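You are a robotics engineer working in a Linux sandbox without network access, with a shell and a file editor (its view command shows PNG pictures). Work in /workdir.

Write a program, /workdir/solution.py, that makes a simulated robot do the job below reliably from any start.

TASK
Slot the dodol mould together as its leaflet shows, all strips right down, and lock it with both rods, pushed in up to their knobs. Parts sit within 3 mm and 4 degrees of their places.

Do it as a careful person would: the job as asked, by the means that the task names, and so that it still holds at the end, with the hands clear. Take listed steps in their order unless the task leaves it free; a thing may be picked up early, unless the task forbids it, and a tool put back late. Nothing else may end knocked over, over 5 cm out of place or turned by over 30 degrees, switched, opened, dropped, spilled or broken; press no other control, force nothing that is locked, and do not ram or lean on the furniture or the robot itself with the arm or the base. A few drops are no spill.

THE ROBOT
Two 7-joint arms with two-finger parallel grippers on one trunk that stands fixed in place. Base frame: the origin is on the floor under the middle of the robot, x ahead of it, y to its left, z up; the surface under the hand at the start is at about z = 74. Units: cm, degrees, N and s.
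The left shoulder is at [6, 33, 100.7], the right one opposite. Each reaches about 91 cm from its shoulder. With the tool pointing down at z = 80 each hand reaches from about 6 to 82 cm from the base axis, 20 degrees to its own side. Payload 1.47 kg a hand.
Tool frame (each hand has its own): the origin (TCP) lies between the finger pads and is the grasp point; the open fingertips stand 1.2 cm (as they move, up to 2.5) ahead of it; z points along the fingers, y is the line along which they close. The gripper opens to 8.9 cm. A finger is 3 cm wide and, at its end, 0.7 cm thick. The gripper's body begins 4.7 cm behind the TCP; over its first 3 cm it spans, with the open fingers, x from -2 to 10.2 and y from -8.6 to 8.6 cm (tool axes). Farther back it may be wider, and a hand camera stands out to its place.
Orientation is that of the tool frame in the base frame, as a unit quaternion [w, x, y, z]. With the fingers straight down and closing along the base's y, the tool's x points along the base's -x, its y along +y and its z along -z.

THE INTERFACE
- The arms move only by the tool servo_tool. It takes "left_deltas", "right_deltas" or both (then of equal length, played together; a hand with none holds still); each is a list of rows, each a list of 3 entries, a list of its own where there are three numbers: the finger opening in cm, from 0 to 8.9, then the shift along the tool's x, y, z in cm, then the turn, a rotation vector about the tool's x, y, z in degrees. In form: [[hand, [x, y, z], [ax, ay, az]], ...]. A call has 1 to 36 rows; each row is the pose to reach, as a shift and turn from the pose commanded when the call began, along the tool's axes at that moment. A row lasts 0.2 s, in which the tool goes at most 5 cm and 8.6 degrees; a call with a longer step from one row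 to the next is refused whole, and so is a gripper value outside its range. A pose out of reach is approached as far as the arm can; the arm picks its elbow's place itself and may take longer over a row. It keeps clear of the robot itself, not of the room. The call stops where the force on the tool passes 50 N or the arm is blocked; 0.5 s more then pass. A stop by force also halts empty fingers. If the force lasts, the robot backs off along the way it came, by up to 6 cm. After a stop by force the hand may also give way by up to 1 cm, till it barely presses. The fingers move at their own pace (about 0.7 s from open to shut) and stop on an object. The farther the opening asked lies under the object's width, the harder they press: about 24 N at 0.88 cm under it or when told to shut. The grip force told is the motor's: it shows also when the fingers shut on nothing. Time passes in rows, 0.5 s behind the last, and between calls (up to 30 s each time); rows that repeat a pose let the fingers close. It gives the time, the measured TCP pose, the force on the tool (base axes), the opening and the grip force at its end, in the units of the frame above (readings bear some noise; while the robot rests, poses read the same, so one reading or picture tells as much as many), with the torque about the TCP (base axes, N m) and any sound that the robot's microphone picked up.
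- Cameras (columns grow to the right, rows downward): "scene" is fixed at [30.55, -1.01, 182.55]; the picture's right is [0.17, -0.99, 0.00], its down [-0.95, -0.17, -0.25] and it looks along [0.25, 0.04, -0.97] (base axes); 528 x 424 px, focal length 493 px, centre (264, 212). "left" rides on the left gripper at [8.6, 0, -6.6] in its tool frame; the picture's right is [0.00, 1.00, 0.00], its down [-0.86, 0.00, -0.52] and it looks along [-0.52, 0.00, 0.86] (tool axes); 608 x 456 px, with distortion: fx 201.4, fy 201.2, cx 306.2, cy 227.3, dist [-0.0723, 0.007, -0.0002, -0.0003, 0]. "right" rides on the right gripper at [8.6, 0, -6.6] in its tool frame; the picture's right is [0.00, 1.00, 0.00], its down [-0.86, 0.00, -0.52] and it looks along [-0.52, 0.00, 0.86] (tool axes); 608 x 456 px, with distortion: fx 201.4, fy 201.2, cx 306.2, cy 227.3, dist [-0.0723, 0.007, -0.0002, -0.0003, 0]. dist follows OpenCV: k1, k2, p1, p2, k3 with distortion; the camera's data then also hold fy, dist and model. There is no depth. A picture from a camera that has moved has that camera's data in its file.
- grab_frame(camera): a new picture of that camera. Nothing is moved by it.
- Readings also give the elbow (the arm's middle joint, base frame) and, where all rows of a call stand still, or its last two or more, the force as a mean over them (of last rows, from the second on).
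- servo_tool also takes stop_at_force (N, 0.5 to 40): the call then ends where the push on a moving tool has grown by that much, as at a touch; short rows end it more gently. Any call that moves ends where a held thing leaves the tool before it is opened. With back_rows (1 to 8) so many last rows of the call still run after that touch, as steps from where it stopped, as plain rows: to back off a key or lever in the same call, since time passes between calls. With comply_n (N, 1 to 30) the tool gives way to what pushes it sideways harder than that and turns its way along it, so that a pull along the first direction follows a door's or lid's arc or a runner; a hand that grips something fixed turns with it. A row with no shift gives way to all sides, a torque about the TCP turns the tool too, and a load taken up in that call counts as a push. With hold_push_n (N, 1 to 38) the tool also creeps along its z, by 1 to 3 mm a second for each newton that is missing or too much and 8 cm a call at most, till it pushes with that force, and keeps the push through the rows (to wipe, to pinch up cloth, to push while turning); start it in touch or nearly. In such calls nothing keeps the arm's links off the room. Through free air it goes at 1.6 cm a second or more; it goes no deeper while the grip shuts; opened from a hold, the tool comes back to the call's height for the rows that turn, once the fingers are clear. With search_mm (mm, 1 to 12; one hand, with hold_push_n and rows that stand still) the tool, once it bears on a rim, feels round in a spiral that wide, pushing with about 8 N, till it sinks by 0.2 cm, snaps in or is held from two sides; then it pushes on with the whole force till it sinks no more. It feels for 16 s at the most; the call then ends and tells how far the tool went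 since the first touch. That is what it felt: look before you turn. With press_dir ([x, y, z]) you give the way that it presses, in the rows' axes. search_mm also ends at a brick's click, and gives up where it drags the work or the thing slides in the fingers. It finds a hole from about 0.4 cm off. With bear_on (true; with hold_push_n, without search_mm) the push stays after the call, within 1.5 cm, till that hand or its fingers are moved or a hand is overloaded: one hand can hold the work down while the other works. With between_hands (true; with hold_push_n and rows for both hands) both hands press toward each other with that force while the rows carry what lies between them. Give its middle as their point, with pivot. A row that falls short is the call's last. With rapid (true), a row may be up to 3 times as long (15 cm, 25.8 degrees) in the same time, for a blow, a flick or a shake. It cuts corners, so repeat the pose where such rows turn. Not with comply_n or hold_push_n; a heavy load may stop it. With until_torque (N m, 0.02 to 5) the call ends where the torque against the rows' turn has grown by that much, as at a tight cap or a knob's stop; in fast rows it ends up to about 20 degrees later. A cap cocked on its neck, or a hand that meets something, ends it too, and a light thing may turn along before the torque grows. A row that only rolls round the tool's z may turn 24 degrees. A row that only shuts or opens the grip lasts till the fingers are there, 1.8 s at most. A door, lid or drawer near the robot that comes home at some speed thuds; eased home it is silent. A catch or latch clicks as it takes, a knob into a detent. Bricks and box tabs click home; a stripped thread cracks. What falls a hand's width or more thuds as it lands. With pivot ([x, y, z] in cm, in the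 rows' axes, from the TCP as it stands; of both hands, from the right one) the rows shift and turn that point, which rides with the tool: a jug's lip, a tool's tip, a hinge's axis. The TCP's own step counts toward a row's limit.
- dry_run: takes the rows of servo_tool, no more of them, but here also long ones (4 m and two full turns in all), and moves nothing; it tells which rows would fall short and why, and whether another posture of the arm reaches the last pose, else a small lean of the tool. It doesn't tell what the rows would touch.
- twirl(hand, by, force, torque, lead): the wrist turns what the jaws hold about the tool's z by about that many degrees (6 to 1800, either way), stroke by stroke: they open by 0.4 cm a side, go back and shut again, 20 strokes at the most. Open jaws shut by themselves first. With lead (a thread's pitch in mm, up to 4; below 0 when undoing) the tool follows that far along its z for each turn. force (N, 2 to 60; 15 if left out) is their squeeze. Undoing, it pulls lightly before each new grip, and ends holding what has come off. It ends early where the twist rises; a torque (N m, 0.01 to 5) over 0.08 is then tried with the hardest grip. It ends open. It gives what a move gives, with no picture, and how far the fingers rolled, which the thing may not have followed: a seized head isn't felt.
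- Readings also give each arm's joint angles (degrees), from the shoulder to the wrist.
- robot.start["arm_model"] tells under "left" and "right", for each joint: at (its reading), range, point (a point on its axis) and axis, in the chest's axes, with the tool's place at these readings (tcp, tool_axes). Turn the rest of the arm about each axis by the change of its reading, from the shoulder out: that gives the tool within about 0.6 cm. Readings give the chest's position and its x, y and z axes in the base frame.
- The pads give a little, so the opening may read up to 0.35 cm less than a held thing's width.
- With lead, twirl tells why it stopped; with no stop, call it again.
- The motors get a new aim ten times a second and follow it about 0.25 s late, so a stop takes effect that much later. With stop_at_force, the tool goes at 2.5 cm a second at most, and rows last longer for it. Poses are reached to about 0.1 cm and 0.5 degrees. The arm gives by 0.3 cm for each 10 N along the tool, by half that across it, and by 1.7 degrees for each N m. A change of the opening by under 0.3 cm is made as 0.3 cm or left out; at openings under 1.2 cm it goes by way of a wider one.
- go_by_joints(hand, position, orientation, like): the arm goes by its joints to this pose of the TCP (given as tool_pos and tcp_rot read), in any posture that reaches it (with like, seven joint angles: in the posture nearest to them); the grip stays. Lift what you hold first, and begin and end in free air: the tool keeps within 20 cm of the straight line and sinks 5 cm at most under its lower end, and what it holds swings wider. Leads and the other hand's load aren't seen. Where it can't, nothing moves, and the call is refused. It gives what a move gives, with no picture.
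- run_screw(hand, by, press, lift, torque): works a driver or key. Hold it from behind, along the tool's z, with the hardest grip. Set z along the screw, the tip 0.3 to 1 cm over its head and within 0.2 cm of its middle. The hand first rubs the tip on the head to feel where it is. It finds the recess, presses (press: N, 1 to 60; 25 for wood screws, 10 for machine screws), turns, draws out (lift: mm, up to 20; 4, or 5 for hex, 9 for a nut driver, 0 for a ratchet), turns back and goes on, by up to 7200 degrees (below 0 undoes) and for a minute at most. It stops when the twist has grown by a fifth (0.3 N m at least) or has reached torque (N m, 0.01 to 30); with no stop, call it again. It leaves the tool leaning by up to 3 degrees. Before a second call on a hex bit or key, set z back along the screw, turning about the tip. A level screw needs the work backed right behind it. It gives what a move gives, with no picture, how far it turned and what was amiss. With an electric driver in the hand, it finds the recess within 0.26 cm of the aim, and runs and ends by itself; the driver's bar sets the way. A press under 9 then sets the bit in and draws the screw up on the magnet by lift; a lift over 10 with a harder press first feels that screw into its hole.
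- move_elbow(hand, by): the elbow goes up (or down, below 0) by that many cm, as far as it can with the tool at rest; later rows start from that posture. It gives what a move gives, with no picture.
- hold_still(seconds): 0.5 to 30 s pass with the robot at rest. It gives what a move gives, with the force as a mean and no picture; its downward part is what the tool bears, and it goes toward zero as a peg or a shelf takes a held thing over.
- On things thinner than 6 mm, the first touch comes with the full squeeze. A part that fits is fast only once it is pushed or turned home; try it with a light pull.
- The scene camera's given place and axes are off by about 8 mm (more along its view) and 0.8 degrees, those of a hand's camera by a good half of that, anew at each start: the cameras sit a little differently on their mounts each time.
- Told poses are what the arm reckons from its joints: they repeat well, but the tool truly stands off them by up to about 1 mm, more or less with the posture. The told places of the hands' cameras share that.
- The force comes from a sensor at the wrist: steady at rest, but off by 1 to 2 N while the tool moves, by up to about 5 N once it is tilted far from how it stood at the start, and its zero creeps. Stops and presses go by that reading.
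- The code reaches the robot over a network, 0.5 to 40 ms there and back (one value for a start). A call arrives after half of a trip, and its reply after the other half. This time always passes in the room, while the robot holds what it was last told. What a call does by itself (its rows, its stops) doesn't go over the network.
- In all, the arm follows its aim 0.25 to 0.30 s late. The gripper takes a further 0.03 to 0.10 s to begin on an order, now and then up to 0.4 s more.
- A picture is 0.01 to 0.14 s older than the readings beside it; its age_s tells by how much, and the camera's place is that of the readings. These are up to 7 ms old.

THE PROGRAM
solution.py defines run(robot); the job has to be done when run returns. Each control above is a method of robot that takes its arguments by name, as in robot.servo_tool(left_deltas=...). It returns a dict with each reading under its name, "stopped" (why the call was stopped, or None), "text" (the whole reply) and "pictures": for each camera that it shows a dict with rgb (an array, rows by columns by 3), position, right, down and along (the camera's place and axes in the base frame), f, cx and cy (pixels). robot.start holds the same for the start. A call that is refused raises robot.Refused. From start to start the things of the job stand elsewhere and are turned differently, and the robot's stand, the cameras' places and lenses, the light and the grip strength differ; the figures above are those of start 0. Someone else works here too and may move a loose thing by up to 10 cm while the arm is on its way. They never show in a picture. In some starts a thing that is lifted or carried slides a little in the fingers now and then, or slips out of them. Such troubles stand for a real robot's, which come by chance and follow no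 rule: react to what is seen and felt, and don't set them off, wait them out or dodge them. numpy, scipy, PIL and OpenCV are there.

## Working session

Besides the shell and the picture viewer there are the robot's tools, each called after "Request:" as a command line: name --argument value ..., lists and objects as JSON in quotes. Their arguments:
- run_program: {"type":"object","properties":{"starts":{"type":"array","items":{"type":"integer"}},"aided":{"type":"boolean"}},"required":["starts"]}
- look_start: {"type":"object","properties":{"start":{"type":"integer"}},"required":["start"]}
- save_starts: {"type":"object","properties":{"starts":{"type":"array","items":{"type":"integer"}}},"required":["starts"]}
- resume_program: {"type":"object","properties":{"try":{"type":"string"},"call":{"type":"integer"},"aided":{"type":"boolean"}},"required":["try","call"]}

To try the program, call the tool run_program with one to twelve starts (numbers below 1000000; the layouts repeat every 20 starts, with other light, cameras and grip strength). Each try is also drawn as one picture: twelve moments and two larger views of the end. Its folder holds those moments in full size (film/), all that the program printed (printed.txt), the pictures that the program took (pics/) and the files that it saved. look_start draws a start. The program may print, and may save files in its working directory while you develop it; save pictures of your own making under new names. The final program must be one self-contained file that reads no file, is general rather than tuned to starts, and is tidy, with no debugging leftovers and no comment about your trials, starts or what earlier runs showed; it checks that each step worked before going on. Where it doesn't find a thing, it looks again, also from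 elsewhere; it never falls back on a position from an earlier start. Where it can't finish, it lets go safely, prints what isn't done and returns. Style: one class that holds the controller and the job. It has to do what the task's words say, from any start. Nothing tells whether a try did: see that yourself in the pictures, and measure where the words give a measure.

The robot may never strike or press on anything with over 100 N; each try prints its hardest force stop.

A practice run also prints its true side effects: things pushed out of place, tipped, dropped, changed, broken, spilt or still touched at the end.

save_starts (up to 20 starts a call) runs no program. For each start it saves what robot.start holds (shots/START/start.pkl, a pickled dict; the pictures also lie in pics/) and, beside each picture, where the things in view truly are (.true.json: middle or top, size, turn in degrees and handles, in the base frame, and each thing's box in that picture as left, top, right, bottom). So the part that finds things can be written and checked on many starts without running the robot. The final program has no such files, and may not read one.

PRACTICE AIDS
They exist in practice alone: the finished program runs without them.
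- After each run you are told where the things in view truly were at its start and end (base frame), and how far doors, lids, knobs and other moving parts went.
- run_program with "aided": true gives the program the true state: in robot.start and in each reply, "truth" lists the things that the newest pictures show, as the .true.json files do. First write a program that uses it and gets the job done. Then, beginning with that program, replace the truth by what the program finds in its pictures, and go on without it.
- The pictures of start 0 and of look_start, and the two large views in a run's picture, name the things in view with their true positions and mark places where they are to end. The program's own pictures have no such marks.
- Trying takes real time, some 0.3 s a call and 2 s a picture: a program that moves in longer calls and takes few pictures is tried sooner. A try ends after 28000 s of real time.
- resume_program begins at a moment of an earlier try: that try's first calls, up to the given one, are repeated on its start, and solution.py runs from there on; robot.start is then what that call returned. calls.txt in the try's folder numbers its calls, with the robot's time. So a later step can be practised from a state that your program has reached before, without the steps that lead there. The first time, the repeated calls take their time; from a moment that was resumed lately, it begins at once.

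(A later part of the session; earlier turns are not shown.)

View /workdir/tmp/m.png

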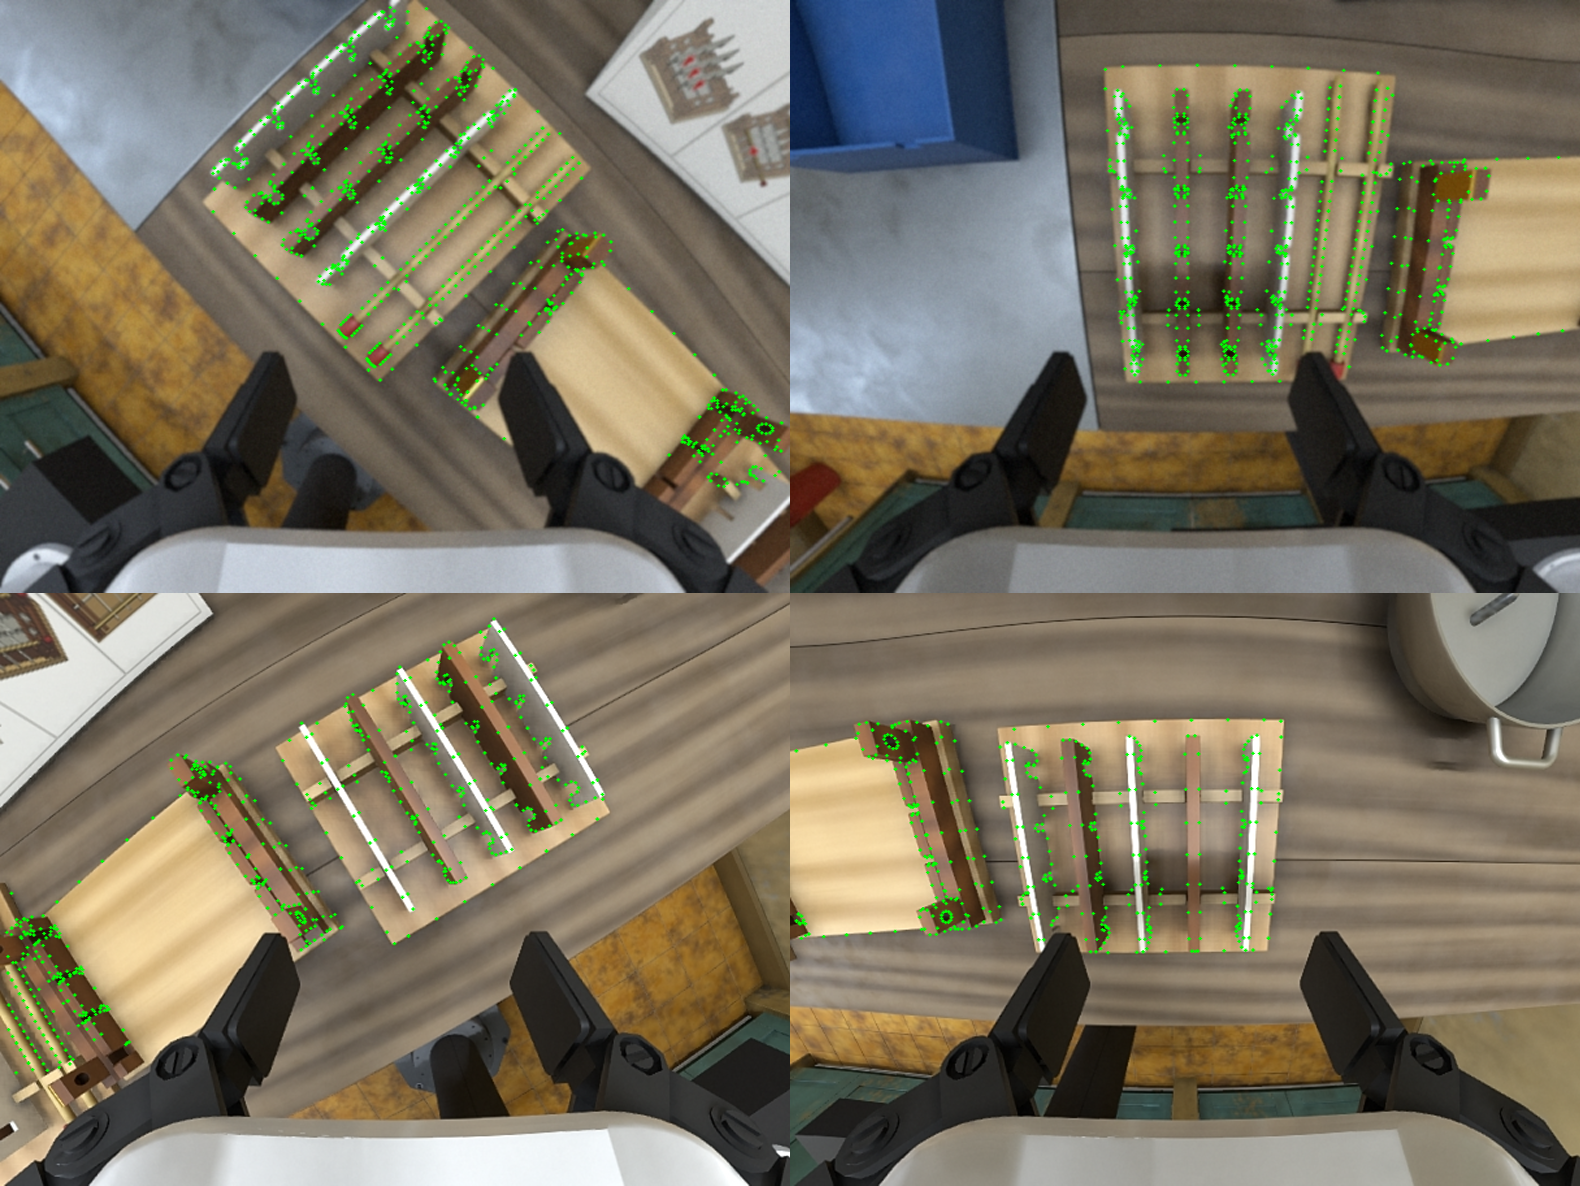

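```bash
cd /workdir && ls && cat build.sh && cat src/a_head.py
```

```text
__pycache__
body.py
build.sh
exp.py
fk.py
geofit.py
gf2.py
lib0.py
off.py
pics
pk.py
rect.py
runs
shots
show.py
solution.py
src
start0
t1.py
t2.py
t3.py
t4.py
t5.py
t6.py
t7.py
tmp
#!/bin/sh
cd /workdir
if [ "$1" = final ]; then cat src/[a-y]_*.py | grep -v '#DEV$' > solution.py; else cat src/*.py > solution.py; fi
python3 -m py_compile solution.py && wc -l solution.py
"""Slot the dodol mould together in the leaflet's order and lock it with both rods.

Lengths are in cm, angles in degrees, and poses are 4 x 4 matrices in the robot's base frame.
Things are found by their colour and then measured by fitting their edges in the hand cameras'
pictures. One hand carries a part while the other watches it from the side.
"""
from itertools import islice, product

import cv2
import numpy as np
from scipy.ndimage import grey_dilation
from scipy.optimize import least_squares
from scipy.spatial.transform import Rotation

# The robot.
HANDS = ("left", "right")
OTHER = {"left": "right", "right": "left"}
SIDE = {"left": 1, "right": -1}
SHOULDER = {"left": np.array([6, 33, 100.7]), "right": np.array([6, -33, 100.7])}
UPPER_ARM, FOREARM, FOREARM_KINK, WRIST_OFFSET, WRIST_TO_TCP = 29.8, 35.1, 0.22, 7.6, 24.7
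ARM_RADIUS = 6.5
WIDE_OPEN, FINGERTIP, FINGER_HALF_WIDTH = 8.9, 2.5, 1.5
TABLE, SAFE_HEIGHT, UP = 74.0, 83.0, np.array([0, 0, 1.0])

# The mould, in the base's own frame: x across, y toward the capped posts, z up from the table.
FLOOR, COMB_TOP, POST_TOP = 1.8, 3.6, 6.9
POST_INNER, POST_OUTER, HOLE_HEIGHT = 11.92, 13.2, 5.75
LONG_WALL_AT, LONG_DIVIDER_AT, SHORT_WALL_AT, SHORT_DIVIDER_AT = 7.02, 2.255, 9.27, 4.51
WALL, DIVIDER, STRIP_HEIGHT, LONG, SHORT = 1.0, 0.5, 3.4, 23.1, 17.4
SLOT_PLAY, NOTCH_DEPTH, CHAMFER = 0.07, 1.74, 0.15
ROD, ROD_RADIUS, KNOB, KNOB_RADIUS = 28.1, 0.4, 2.2, 0.73

# The share of its edge points that a thing must show to count as seen.
SURE = 0.36
PLATE_OVER_TABLE = np.array([0.02, 0.1, 0.35])
GRID, LYING_HEIGHTS = 0.3, np.arange(0.5, 7.5, 0.8)


class Setback(Exception):
    """A step did not work out."""


class Record:
    """A few named values."""

    def __init__(self, **values):
        vars(self).update(values)


# ---------------------------------------------------------------- poses

def shift(x=0.0, y=0.0, z=0.0):
    pose = np.eye(4)
    pose[:3, 3] = x, y, z
    return pose


def twist(step):
    """The pose made of a shift and a rotation vector."""
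    pose = shift(*step[:3])
    pose[:3, :3] = Rotation.from_rotvec(step[3:], degrees=True).as_matrix()
    return pose


def untwist(pose):
    return np.r_[pose[:3, 3], Rotation.from_matrix(pose[:3, :3]).as_rotvec(degrees=True)]


def turn(x=0.0, y=0.0, z=0.0):
    return twist(np.array([0, 0, 0, x, y, z], float))


def inv(pose):
    return np.linalg.inv(pose)


def carry(pose, points):
    return np.asarray(points) @ pose[:3, :3].T + pose[:3, 3]


def unit(vectors):
    return vectors / np.maximum(np.linalg.norm(vectors, axis=-1, keepdims=True), 1e-9)


def bearing(vector):
    return np.degrees(np.arctan2(vector[1], vector[0]))


def wrap(angle):
    return (angle + 180) % 360 - 180


def pointing(heading, lean):
    """A hand that points down, its camera toward `heading`, its wrist leaning back from there."""
    return turn(z=heading) @ turn(y=-lean) @ turn(x=180)


def split_heading(tool):
    """A hand's heading, and the tilt that is left of its orientation without it."""
    w, _, _, z = np.roll(Rotation.from_matrix((tool @ turn(x=180))[:3, :3]).as_quat(), 1)
    heading = wrap(2 * np.degrees(np.arctan2(z, w)))
    return heading, untwist(turn(z=-heading) @ tool @ turn(x=180))[3:]


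def dot(a, b):
    return np.sum(a * b, axis=-1, keepdims=True)


def posture(hand, tools):
    """The arm, elbow up, for one or many poses of its hand: its reach and its wrist's angles."""
    axis = tools[..., :3, 2]
    flange = tools[..., :3, 3] - WRIST_TO_TCP * axis - SHOULDER[hand]
    forearm = unit(flange * [1, 1, 0])
    for _ in range(3):
        outward = unit(forearm - dot(forearm, axis) * axis)
        wrist = flange - WRIST_OFFSET * outward
        reach, ahead = np.sqrt(dot(wrist, wrist)), unit(wrist * [1, 1, 0])
        fold = np.clip((FOREARM ** 2 + reach ** 2 - UPPER_ARM ** 2) / (2 * FOREARM * reach), -1, 1)
        rise = np.arcsin(wrist[..., 2:] / reach) - np.arccos(fold)
        elbow = wrist - FOREARM * (ahead * np.cos(rise) + UP * np.sin(rise))
        forearm = ahead * np.cos(rise - FOREARM_KINK) + UP * np.sin(rise - FOREARM_KINK)
    under = np.cross(np.cross(UP, ahead), forearm)
    bend, swing, roll = np.degrees([
        np.arccos(np.clip(dot(forearm, axis), -1, 1)),
        np.arctan2(dot(np.cross(UP, ahead), axis), dot(under, axis)),
        np.arctan2(dot(outward, tools[..., :3, 1]), dot(outward, tools[..., :3, 0]))])[..., 0]
    return Record(reach=reach[..., 0], bend=bend, swing=swing, roll=roll,
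                  wrist=wrist + SHOULDER[hand], elbow=elbow + SHOULDER[hand])


def comfort(hand, tools):
    """1 where the arm takes a pose with ease, falling to 0 at the limits that it keeps to."""
    arm = posture(hand, tools)
    return np.min([(UPPER_ARM + FOREARM - 2 - arm.reach) / 6, (arm.reach - 22) / 5,
                   (arm.bend - 28) / 12, (100 - np.abs(arm.swing)) / 25,
                   (160 - np.abs(arm.roll)) / 30, np.ones_like(arm.reach)], axis=0)


# ---------------------------------------------------------------- shapes

def span(*ranges):
    """A box, as its lowest and its highest corner."""
    return np.sort(np.array(ranges, float), axis=1).T


def corners(boxes):
    return np.array([corner for box in boxes for corner in product(*np.transpose(box))])


def extruded(profile, ends, axis=1):
    """The edges of a profile that is drawn out along x or y."""
    def point(across, height, end):
        return (end, across, height) if axis == 0 else (across, end, height)
    edges = []
    for here, there in zip(profile, profile[1:] + profile[:1]):
        edges += [(point(*here, end), point(*there, end)) for end in ends]
        edges.append([point(*here, end) for end in ends])
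    return edges


def box_edges(box):
    (x0, y0, z0), (x1, y1, z1) = box
    return extruded([(x0, z0), (x1, z0), (x1, z1), (x0, z1)], (y0, y1))


def comb(length, slots, bottom, floor, top, thickness):
    """The outline and the teeth of a bar with chamfered slots, given as (place, width)."""
    outline, teeth, start = [(-length / 2, bottom), (-length / 2, top)], [], -length / 2
    for place, width in sorted(slots):
        low, high = place - (width + SLOT_PLAY) / 2, place + (width + SLOT_PLAY) / 2
        outline += [(low - CHAMFER, top), (low, top - CHAMFER), (low, floor),
                    (high, floor), (high, top - CHAMFER), (high + CHAMFER, top)]
        teeth.append(span((start, low), thickness, (floor, top)))
        start = high
    teeth.append(span((start, length / 2), thickness, (floor, top)))
    return outline + [(length / 2, top), (length / 2, bottom)], teeth


def make_shape(name, edges, boxes, pattern, heights, colour=None, **more):
    """A thing's solid boxes, with points spread along its edges.

    Its pattern tells how it looks from above: for each colour, weighted patches (weight, x range,
    y range) that should or should not show it. They are sought at the heights given.
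    """
    points, tangents = [], []
    for start, end in np.array(edges, float).reshape(-1, 2, 3):
        length = np.linalg.norm(end - start)
        if length > 0.25:
            count = int(1.6 * np.sqrt(length) + 0.5)
            points += [start + (end - start) * (k + 0.5) / count for k in range(count)]
            tangents += [(end - start) / length] * count
    return Record(name=name, points=np.array(points), tangents=np.array(tangents),
                  boxes=np.array(boxes), pattern=pattern, heights=heights, colour=colour, **more)


LONG_SLOTS = [(side * place, width) for side in (-1, 1)
              for place, width in ((LONG_WALL_AT, WALL), (LONG_DIVIDER_AT, DIVIDER))]
SHORT_SLOTS = [(0, DIVIDER)] + [(side * place, width) for side in (-1, 1) for place, width
                                in ((SHORT_WALL_AT, WALL), (SHORT_DIVIDER_AT, DIVIDER))]


def skin(boxes):
    """Points spread over the faces of some boxes, with their normals and the areas they stand for."""
    points, normals, areas = [], [], []
    for (low, high), normal in product(boxes, np.vstack([np.eye(3), -np.eye(3)])):
        size = np.where(normal == 0, high - low, 1)
        counts = np.maximum(np.round(size / [0.4, 1, 0.8]) * (normal == 0), 1).astype(int)
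        for cell in np.ndindex(*counts):
            share = np.where(normal == 0, np.add(cell, 0.5) / counts, normal > 0)
            points.append(low + (high - low) * share + 0.02 * normal)
            normals.append(normal)
            areas.append(np.prod(size / counts))
    return np.array(points), np.array(normals), np.array(areas)


def strip_shape(name, length, width):
    """x runs along a strip and z is up: long ones are notched on top, short ones below."""
    half, faces = STRIP_HEIGHT / 2, (-width / 2, width / 2)
    slots, up = (SHORT_SLOTS, 1) if length == LONG else (LONG_SLOTS, -1)
    outline, teeth = comb(length, slots, -half, half - NOTCH_DEPTH, half, faces)
    boxes = np.sort(np.multiply(teeth + [span((-length / 2, length / 2), faces, (-half, half - NOTCH_DEPTH))],
                                [1, 1, up]), axis=1)
    colour, ends = "brown" if width == WALL else "white", (-length / 2, length / 2)
    patches = [(1, ends, faces), (-0.35, ends, (-2.8, -2)), (-0.35, ends, (2, 2.8)),
               (-0.2, (ends[0] - 2.5, ends[0] - 0.5), faces), (-0.2, (ends[1] + 0.5, ends[1] + 2.5), faces)]
    return make_shape(name, extruded([(x, up * z) for x, z in outline], faces), boxes, {colour: patches},
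                      LYING_HEIGHTS, colour, length=length, width=width, skin=skin(boxes))


def base_shape():
    boxes = [span((-9.47, 9.47), (-14, 14), (0.35, FLOOR))]
    edges = box_edges(boxes[0])
    for end in (-1, 1):
        depth = (end * 10.51, end * 11.6)
        outline, teeth = comb(18.02, LONG_SLOTS, FLOOR, FLOOR, COMB_TOP, depth)
        bar = [(11.6, FLOOR), (13.42, FLOOR), (13.42, 3.81), (11.9, 3.81), (11.6, COMB_TOP)]
        edges += extruded(outline, depth) + extruded([(end * y, z) for y, z in bar], (-9, 9), 0)
        boxes += teeth + [span((-9, 9), (end * 11.6, end * 13.42), (FLOOR, COMB_TOP)),
                          span((-9, 9), (end * 11.9, end * 13.42), (FLOOR, 3.81))]
        for x in (-LONG_WALL_AT, LONG_WALL_AT):
            outer = 13.5 if end > 0 else -POST_OUTER
            boxes.append(span((x - 1.09, x + 1.09), (end * POST_INNER, outer), (3.81, POST_TOP)))
            edges += box_edges(boxes[-1])
            rim = [(x + 0.51 * np.cos(a), HOLE_HEIGHT + 0.51 * np.sin(a))
                   for a in np.linspace(0, 2 * np.pi, 12)]
            for y in [POST_INNER] if end > 0 else [-POST_INNER, outer]:
                edges += [((a[0], y, a[1]), (b[0], y, b[1])) for a, b in zip(rim, rim[1:])]
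    bars = [(0.5, (-9, 9), (-13.4, -10.5)), (0.5, (-9, 9), (10.5, 13.4)), (-0.5, (-9, 9), (-9, 9))]
    return make_shape("base", edges, boxes, {"brown": bars, "tan": [(0.3, (-9, 9), (-9, 9))]}, [2.8])


def board_shape(name, depth, bar_at):
    boxes = [span((-depth / 2, depth / 2), (-12.5, 12.5), (0, 0.62))]
    boxes += [span((x - 0.5, x + 0.5), (-12, 12), (0.62, 2.2)) for x in (-bar_at, bar_at)]
    patches = [(3, (-depth / 2, depth / 2), (-12.5, 12.5)), (-2.2, (-depth / 2 - 2, depth / 2 + 2), (-14.5, 14.5))]
    return make_shape(name, [edge for box in boxes for edge in box_edges(box)], boxes, {"tan": patches}, [0.6])


def rod_shape():
    """x runs from the knob to the tip. A rod's outline depends on the view: see rod_outline."""
    boxes = [span((-ROD / 2, KNOB - ROD / 2), *[(-KNOB_RADIUS, KNOB_RADIUS)] * 2),
             span((KNOB - ROD / 2, ROD / 2), *[(-ROD_RADIUS, ROD_RADIUS)] * 2)]
    shaft, knob = boxes[1][:, 0], boxes[0][:, 0]
    pattern = {"yellow": [(0.7, shaft, (-0.3, 0.3)), (-0.3, shaft, (-1.6, -0.9)), (-0.3, shaft, (0.9, 1.6))],
               "red": [(0.8, knob, (-0.6, 0.6))]}
    return make_shape("rod", [], boxes, pattern, LYING_HEIGHTS, "yellow", length=ROD, width=2 * ROD_RADIUS,
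                      skin=skin([span(shaft, (-0.15, 0.15), (-0.15, 0.15))]))


def rod_outline(eye):
    """Points and tangents of a rod's outline as it is seen from `eye`, in the rod's frame."""
    axis, toward = np.array([1.0, 0, 0]), unit(eye * [0, 1, 1])
    beside, distance = np.cross(axis, toward), np.hypot(*eye[1:])
    points, tangents = [], []
    for first, last, count, radius in ((KNOB + 0.8, ROD - 0.8, 30, ROD_RADIUS),
                                       (0.5, KNOB - 0.4, 5, KNOB_RADIUS)):
        near = min(radius / distance, 1.0)
        for x, side in product(np.linspace(first, last, count) - ROD / 2, (-1, 1)):
            points.append(x * axis + radius * (near * toward + side * np.sqrt(1 - near ** 2) * beside))
            tangents.append(axis)
    for x, outward in ((0.05 - ROD / 2, -1), (KNOB - 0.05 - ROD / 2, 1)):
        facing = (eye[0] - x) * outward > 0
        for angle in np.radians([-55, -40, -25, -10, 10, 25, 40, 55]):
            if not (facing and outward > 0):
                radial = np.cos(angle) * toward * (-1 if facing else 1) + np.sin(angle) * beside
                points.append(x * axis + (KNOB_RADIUS - 0.1) * radial)
                tangents.append(np.cross(axis, radial))
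    return np.array(points), np.array(tangents)


def hand_boxes(gap):
    """The gripper with its camera, in the tool's frame. The finger's tips come first."""
    tip = np.interp(gap, [3.4, 5, 7, WIDE_OPEN], [FINGERTIP, 2.3, 1.9, 1.22])
    wide = (-FINGER_HALF_WIDTH, FINGER_HALF_WIDTH)
    boxes = [span(wide, (side * gap / 2, side * (gap / 2 + thick)), (tip - near, tip - far))
             for thick, near, far in ((0.68, 0, 0.9), (1.25, 0.9, 3.9), (1.8, 3.9, 4.8),
                                      (3.2, 4.8, 5.6), (4.9, 5.6, 9)) for side in (-1, 1)]
    return np.array(boxes + [span((-2.8, 2.8), (-5.2, 5.2), (-4.1, -7)),
                             span((-6.5, 4), (-5.2, 5.2), (-7, -20)),
                             span((6.9, 10.3), (-1.7, 1.7), (-4.7, -10))])


def clearance(pose_a, boxes_a, pose_b, boxes_b):
    """For each box of the first set, the least gap to the second; below zero they overlap."""
    axes_a, axes_b = pose_a[:3, :3].T, pose_b[:3, :3].T
    crossed = np.cross(axes_a[:, None], axes_b[None]).reshape(9, 3)
    axes = np.vstack([axes_a, axes_b, unit(crossed[np.linalg.norm(crossed, axis=1) > 0.02])]).T
    middle_a, middle_b = (carry(pose, boxes.mean(1)) @ axes
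                          for pose, boxes in ((pose_a, boxes_a), (pose_b, boxes_b)))
    half_a = (boxes_a[:, 1] - boxes_a[:, 0]) / 2 @ np.abs(axes_a @ axes)
    half_b = (boxes_b[:, 1] - boxes_b[:, 0]) / 2 @ np.abs(axes_b @ axes)
    return (np.abs(middle_a[:, None] - middle_b) - half_a[:, None] - half_b).max(2).min(1)


def hidden(eye, points, pose, boxes, margin):
    """Which points lie behind the boxes, grown by a margin, as they are seen from `eye`."""
    local = inv(pose)
    points = carry(local, points).astype(np.float32)[:, None]
    ray = carry(local, eye).astype(np.float32) - points
    ray[np.abs(ray) < 1e-6] = 1e-6
    low, high = (boxes[:, 0] - margin - points) / ray, (boxes[:, 1] + margin - points) / ray
    enters, leaves = np.minimum(low, high).max(2), np.maximum(low, high).min(2)
    return ((enters < leaves) & (leaves > 0) & (enters < 1)).any(1)


BASE, LOCKING_ROD = base_shape(), rod_shape()
LONG_WALL, LONG_DIVIDER = strip_shape("long wall", LONG, WALL), strip_shape("long divider", LONG, DIVIDER)
SHORT_WALL, SHORT_DIVIDER = strip_shape("short wall", SHORT, WALL), strip_shape("short divider", SHORT, DIVIDER)
BOARDS = board_shape("rod board", 30, 7.0), board_shape("strip board", 22, 4.5)
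```

```bash
cd /workdir && cat src/b_vision.py
```

```text
# ---------------------------------------------------------------- seeing

def camera_pose(picture):
    pose = np.eye(4)
    pose[:3] = np.column_stack([picture[key] for key in ("right", "down", "along", "position")])
    return pose


class View:
    """A hand camera's picture, with the camera's pose and the hands that stand in its way."""

    def __init__(self, picture, hand, mount, hands):
        self.hand, self.hands, self.lens, self.told = hand, hands, picture, camera_pose(picture)
        self.pose = self.told @ mount
        self.image = cv2.GaussianBlur(picture["rgb"].astype(np.float32), (0, 0), 0.6)
        self.colours = {}

    def shade(self, points):
        """The typical colour at these points, as redness, yellowness and brightness."""
        points = points[self.sees(points)]
        return np.median(shades(sample(self.image, self.project(points)[0][None])[0]), axis=0)

    def sort_colours(self, plate):
        """Tell how much each pixel looks like each material, given the shade of the base's plate."""
        red, yellow, bright = np.moveaxis(shades(self.image) - plate.astype(np.float32), -1, 0)
        self.colours = {
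            "brown": ramp(red - 0.3 * np.minimum(yellow, 0.1), 0.06, 0.11) * ramp(red, 0.48, 0.36) * ramp(bright, 0, -0.2),
            "red": ramp(red, 0.28, 0.45) * ramp(yellow - red, -0.15, -0.3),
            "white": ramp(yellow + red, -0.13, -0.22) * ramp(bright, -0.55, -0.15),
            "yellow": ramp(yellow - red, 0.03, 0.12) * ramp(bright, -1.0, -0.6),
            "tan": ramp(yellow, -0.13, -0.07) * ramp(red, 0.12, 0.06) * ramp(bright, -0.7, -0.4)}

    def project(self, points):
        """The pixels of these points, and which of them lie in the picture."""
        x, y, z = np.moveaxis(carry(inv(self.pose), points), -1, 0)
        depth = np.maximum(z, np.hypot(x, y) / 2.8)
        x, y = x / depth, y / depth
        k1, k2, p1, p2, k3 = self.lens["dist"]
        r = x * x + y * y
        scale = 1 + r * (k1 + r * (k2 + r * k3))
        u = (x * scale + 2 * p1 * x * y + p2 * (r + 2 * x * x)) * self.lens["f"] + self.lens["cx"]
        v = (y * scale + 2 * p2 * x * y + p1 * (r + 2 * y * y)) * self.lens["fy"] + self.lens["cy"]
        height, width = self.image.shape[:2]
        return np.stack([u, v], -1), (z > 1) & (u > 4) & (v > 4) & (u < width - 5) & (v < height - 5)

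    def sees(self, points, things=()):
        """Which of these points are in the picture and not behind a hand or one of the things."""
        seen = self.project(points)[1]
        for pose, boxes, margin in self.hands + [(t.pose, t.shape.boxes, -0.03) for t in things]:
            seen[seen] = ~hidden(self.pose[:3, 3], points[seen], pose, boxes, margin)
        return seen

    def uncovered(self, things):
        """A mask that is 0 where the picture shows a hand or one of the things."""
        mask = np.ones(self.image.shape[:2], np.float32)
        for pose, boxes, margin in self.hands + [(t.pose, t.shape.boxes, 0.2) for t in things]:
            for low, high in boxes + [[-margin], [margin]]:
                axis = np.argmax(high - low)
                rims = corners([(low, np.where(np.arange(3) == axis, low, high))])
                steps = np.linspace(0, high - low, int(max(high - low) / 3) + 2) * np.eye(3)[axis]
                pixels, inside = self.project(carry(pose, rims + steps[:, None]))
                for k in np.flatnonzero(inside[:-1].any(1) | inside[1:].any(1)):
                    hull = cv2.convexHull(pixels[k:k + 2].reshape(-1, 2).round().astype(np.int32))
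                    cv2.fillConvexPoly(mask, hull, 0)
        return mask


def ramp(values, zero, one):
    return np.clip((values - zero) / (one - zero), 0, 1)


def shades(rgb):
    red, green, blue = np.moveaxis(np.log(rgb + 4), -1, 0)
    return np.stack([red - green, green - blue, green], -1)


def sample(image, pixels, how=cv2.INTER_LINEAR):
    return cv2.remap(image, pixels.astype(np.float32), None, how, borderMode=cv2.BORDER_REPLICATE)


def edge_probes(shape, pose, view, things, searching):
    """For each visible edge point: how it moves with the pose, and the edges that lie across it."""
    eye = carry(inv(pose), view.pose[:3, 3])
    points, tangents = rod_outline(eye) if shape is LOCKING_ROD else (shape.points, shape.tangents)
    seen = view.sees(carry(pose, points), things)
    if shape is not LOCKING_ROD:
        seen &= ~hidden(eye, points + 0.4 * unit(eye - points), np.eye(4), shape.boxes, 0.025)
    points, tangents = points[seen], tangents[seen]
    pixels = view.project(carry(pose, points))[0]
    flow = (view.project(carry(pose, points[:, None] + 0.01 * np.eye(3)))[0] - pixels[:, None]) / 0.01
    along = np.einsum("ni,nij->nj", tangents, flow)
    clear = np.linalg.norm(along, axis=1) > 2.5
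    if clear.sum() < 6:
        return None
    points, pixels, flow, along = points[clear], pixels[clear], flow[clear], unit(along[clear])
    across = along[:, ::-1] * [1, -1]
    by_shift = np.einsum("nij,nj->ni", flow, across)
    slopes = np.hstack([by_shift, np.radians(np.cross(points, by_shift))])

    offsets = np.arange(-49, 50) / 2 if searching else np.arange(-9, 10) / 2
    lines = pixels[:, None] + offsets[:, None] * across[:, None]
    before, middle, after = (sample(view.image, lines + step * along[:, None], cv2.INTER_CUBIC)
                             for step in (-1.2, 0, 1.2))
    profile = (before + middle + after) / 3
    rise = np.linalg.norm(profile[:, 2:] - profile[:, :-2], axis=2)
    slant = np.linalg.norm(after - before, axis=2)[:, 1:-1] / 2.4
    strength = rise ** 2 / (rise ** 2 + 4 * slant ** 2 + 25)
    if searching and shape.colour:
        match = grey_dilation(sample(view.colours[shape.colour], lines)[:, 1:-1], size=(1, 9))
        strength *= 0.5 + 0.5 * match
    left, right = np.roll(rise, 1, 1), np.roll(rise, -1, 1)
    strength *= (rise >= left) & (rise > right)
    strength[:, [0, -1]] = 0
    places = offsets[1:-1] + 0.25 * np.clip((left - right) / np.minimum(left - 2 * rise + right, -1e-6), -1, 1)
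    return slopes, strength, places


def search_step(slopes, strength, start, spread, rng):
    """The change of pose that puts the most points on edges: many random tries climb uphill."""
    chosen = rng.permutation(len(slopes))[:400]
    slopes, strength = slopes[chosen].astype(np.float32), strength[chosen]
    width, rows = strength.shape[1], np.arange(len(chosen)) * strength.shape[1]

    def scores(steps):
        places = np.clip(2 * steps.astype(np.float32) @ slopes.T + width / 2, 0, width - 1).astype(np.int32)
        return 300 * field[rows + places].mean(-1) - 0.5 * np.sum(((steps + start) / spread) ** 2, -1)

    steps = rng.normal(size=(5000, 6)) * spread * rng.uniform(0.3, 1.3, (5000, 1)) - start
    steps[0] = 0
    for blur, kept in ((1.6, 100), (1.2, 60), (1.0, 40), (0.8, 25), (0.6, 12)):
        bell = -0.5 * (np.arange(-10, 11)[None] / 2 / blur) ** 2
        field = np.exp(grey_dilation(np.log(strength + 0.02), structure=bell)).ravel()
        steps = steps[np.argsort(-scores(steps))[:kept]]
        stride = np.linalg.cholesky(inv(3 * slopes.T @ slopes / len(slopes) / blur ** 2 + np.diag(4 / spread ** 2)))
        for _ in range(2):
            sizes = rng.uniform(0.3, 1.5, (kept, 12, 1)) * (np.arange(12) > 0)[:, None]
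            tries = steps[:, None] + sizes * rng.normal(size=(kept, 12, 6)) @ stride.T
            steps = tries[np.arange(kept), scores(tries).argmax(1)]
    return steps[scores(steps).argmax()]


def fit(shape, guess, views, spread, things=(), searches=2):
    """Move a shape from a guessed pose until its edges lie on those in the pictures.

    `spread` is how far off the guess may be, along and about the shape's own axes. The result
    tells the pose, the number of edge points in sight, and the share of them that found an edge.
    """
    pose, spread, rng = guess, np.array(spread, float), np.random.default_rng(0)
    prior = np.diag(1 / spread ** 2)
    for stage in range(searches + 2):
        probes = [edge_probes(shape, pose, view, things, stage < searches) for view in views]
        if not any(probes):
            return Record(pose=guess, count=0, share=0.0, information=prior)
        slopes, strength, places = map(np.vstack, zip(*filter(None, probes)))
        start, step, rows = untwist(inv(guess) @ pose), np.zeros(6), np.arange(len(slopes))
        if stage < searches:
            step = search_step(slopes, strength, start, spread, rng)
        for tolerance in (1.0, 0.8, 0.6, 0.6):
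            misses = places - (slopes @ step)[:, None]
            merit = strength * np.exp(-0.5 * (misses / tolerance / 1.3) ** 2)
            miss, weight = misses[rows, merit.argmax(1)], merit.max(1)
            information = slopes.T @ (slopes * weight[:, None]) / 0.7 ** 2 + prior
            step = step + np.linalg.solve(information, slopes.T @ (weight * miss) / 0.7 ** 2 - prior @ (start + step))
        pose = pose @ twist(step)
    return Record(pose=pose, count=len(weight), share=weight.mean(), information=information)


def calibrate(views, base):
    """From several views of the base: its pose, and how each camera truly sits on its hand."""
    sightings = []
    for view in views:
        found = fit(BASE, base, [view], [0.8, 0.8, 0.7, 0.8, 0.8, 1.5])
        if found.count > 100 and found.share > SURE:
            doubt = inv(found.information) + np.diag(np.repeat([0.04, 0.08], 3) ** 2)
            sightings.append((view, inv(found.pose) @ view.pose, np.linalg.cholesky(inv(doubt)).T))
    if any(sum(view.hand == hand for view, _, _ in sightings) < 3 for hand in HANDS):
        raise Setback("the cameras did not see the base well enough")

    def unpack(steps):
        return base @ twist(steps[:6]), dict(zip(HANDS, map(twist, steps[6:].reshape(2, 6))))

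    def misfits(steps):
        pose, mounts = unpack(steps)
        return np.concatenate([steps / np.r_[3, 3, 0.1, 0.1, 0.1, 3, [0.5] * 12]] + [
            weights @ untwist(seen @ inv(view.told @ mounts[view.hand]) @ pose)
            for view, seen, weights in sightings])
    return unpack(least_squares(misfits, np.zeros(18), loss="soft_l1", f_scale=2).x)


def colour_volume(views, colour, grid, known):
    """How well the pictures agree on a colour at each point of a grid, known things left out."""
    total, weight = 0, 0.25
    for view in views:
        pixels, inside = view.project(grid)
        pixels = pixels.reshape(-1, grid.shape[2], 2)
        free = sample(view.uncovered([t for t in known if colour in t.shape.pattern]), pixels)
        worth = free.reshape(inside.shape) * inside * (25 / np.linalg.norm(grid - view.pose[:3, 3], axis=-1)) ** 2
        total, weight = total + worth * sample(view.colours[colour], pixels).reshape(inside.shape), weight + worth
    return (total / weight).astype(np.float32)


def likely_places(shape, views, middle, known):
    """Level poses at which a shape's pattern of colours fits the table best, the best first."""
    xs, ys = middle[0] + np.arange(-33, 27, GRID), middle[1] + np.arange(-66, 66, GRID)
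    heights = middle[2] + np.array(shape.heights)
    grid = np.stack(np.meshgrid(heights, xs, ys, indexing="ij"), -1)[..., [1, 2, 0]]
    volumes = {colour: colour_volume(views, colour, grid, known) for colour in shape.pattern}
    maps = {colour: volume.max(0) ** 2 for colour, volume in volumes.items()}
    offsets = np.stack(np.meshgrid(*[np.arange(-70, 71) * GRID] * 2, [0], indexing="ij"), -1)[:, :, 0]
    headings, scores = np.arange(0, 360 if shape is LOCKING_ROD else 180, 2.5), []
    for heading in headings:
        x, y = np.moveaxis(carry(turn(z=-heading), offsets), -1, 0)[:2]
        score = 0
        for colour, patches in shape.pattern.items():
            kernel = 0
            for weight, (x0, x1), (y0, y1) in patches:
                patch = ramp(np.minimum(x - x0, x1 - x), -GRID / 2, GRID / 2) * ramp(
                    np.minimum(y - y0, y1 - y), -GRID / 2, GRID / 2)
                kernel = kernel + weight * patch / patch.sum()
            score = score + cv2.filter2D(maps[colour], -1, kernel.astype(np.float32), borderType=cv2.BORDER_CONSTANT)
        scores.append(score)
    best, heading_at = np.max(scores, 0), headings[np.argmax(scores, 0)]
    while best.max() > 0.15:
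        cell = np.unravel_index(best.argmax(), best.shape)
        pose = shift(xs[cell[0]], ys[cell[1]]) @ turn(z=heading_at[cell])
        x, y = np.moveaxis(carry(inv(pose), grid[0]), -1, 0)[:2]
        best[(np.abs(x) < 8) & (np.abs(y) < 1.8)] = 0
        on_line = (np.abs(x) < 8.5) & (np.abs(y) < 0.4)
        columns = next(iter(volumes.values()))[:, on_line] ** 4 + 1e-9
        slope, level = np.polyfit(x[on_line], heights @ columns / columns.sum(0), 1, w=columns.max(0) ** 0.25)
        yield pose @ shift(z=level) @ turn(y=-np.degrees(np.arctan(slope)))


def postures(shape, place):
    """The ways in which a shape may lie at a place, each with the doubt that is left about it."""
    if shape.colour is None:
        level = shift(*place[:2, 3], TABLE) @ turn(z=bearing(place[:, 0]))
        slack = 0.5 if shape is BASE else 0.05
        return [(level @ turn(z=angle), [1.2, 1.2, slack, slack, slack, 2.5]) for angle in (0, 90)]
    if shape is LOCKING_ROD:
        return [(place, [0.7, 0.4, 0.8, 0.01, 3, 1.5])]
    sinks = {"white": (1.4, 0.2), "brown": (0.2, 1.0)}[shape.colour]
    return [(shift(z=-sinks[quarter % 2]) @ place @ turn(x=90 * quarter), [0.9, 0.6, 0.6, 12, 2.5, 2.5])
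            for quarter in range(4)]


def colour_support(shape, pose, views, things):
    """How much of a part's surface is in sight, and the share of that which shows its colour."""
    points, normals, areas = shape.skin
    if shape.colour == "white":
        areas = areas * (normals @ pose[2, :3] > 0.6)
    seen_area = good_area = 1e-6
    for view in views:
        eye = carry(inv(pose), view.pose[:3, 3])
        facing = dot(normals, unit(eye - points))[:, 0] * areas
        seen = (facing > 0) & view.sees(carry(pose, points), things)
        if shape is not LOCKING_ROD:
            seen &= ~hidden(eye, points, np.eye(4), shape.boxes, 0)
        if seen.any():
            pixels = view.project(carry(pose, points[seen]))[0]
            seen_area += facing[seen].sum()
            good_area += facing[seen] @ sample(view.colours[shape.colour], pixels[None])[0]
    return seen_area, good_area / seen_area


def measure(shape, guess, views, spread, things=(), searches=2):
    """Fit a shape, and judge by its edges and its colour whether it is really there."""
    found = fit(shape, guess, views, spread, things, searches)
    area, coloured = colour_support(shape, found.pose, views, things) if shape.colour else (1, 1)
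    found.shape, found.merit = shape, area * (coloured - 0.5) * found.share ** 2
    found.sure = found.count > 40 and found.share > SURE and coloured > 0.55
    found.coloured = coloured
    return found


def overlap(one, other):
    """Whether two things would have to fill the same space."""
    cores = [np.array([[boxes[:, 0].min(0), boxes[:, 1].max(0)]]) for boxes in (one.shape.boxes, other.shape.boxes)]
    parallel = abs(one.pose[:3, 0] @ other.pose[:3, 0]) > 0.95
    return parallel and clearance(one.pose, cores[0], other.pose, cores[1])[0] < -0.25


def find(shapes, number, views, middle, known):
    """Search the table for a number of things of these shapes, which share their colours."""
    tries = [measure(shape, guess, views, spread, known, 3) for shape in shapes
             for place in islice(likely_places(shape, views, middle, known), number + 1)
             for guess, spread in postures(shape, place)]
    DEBUG(tries)  #DEV
    found = []
    for best in sorted(tries, key=lambda one: -one.merit):
        if best.sure and not any(overlap(best, other) for other in found):
            found.append(best)
    return found[:number]
```

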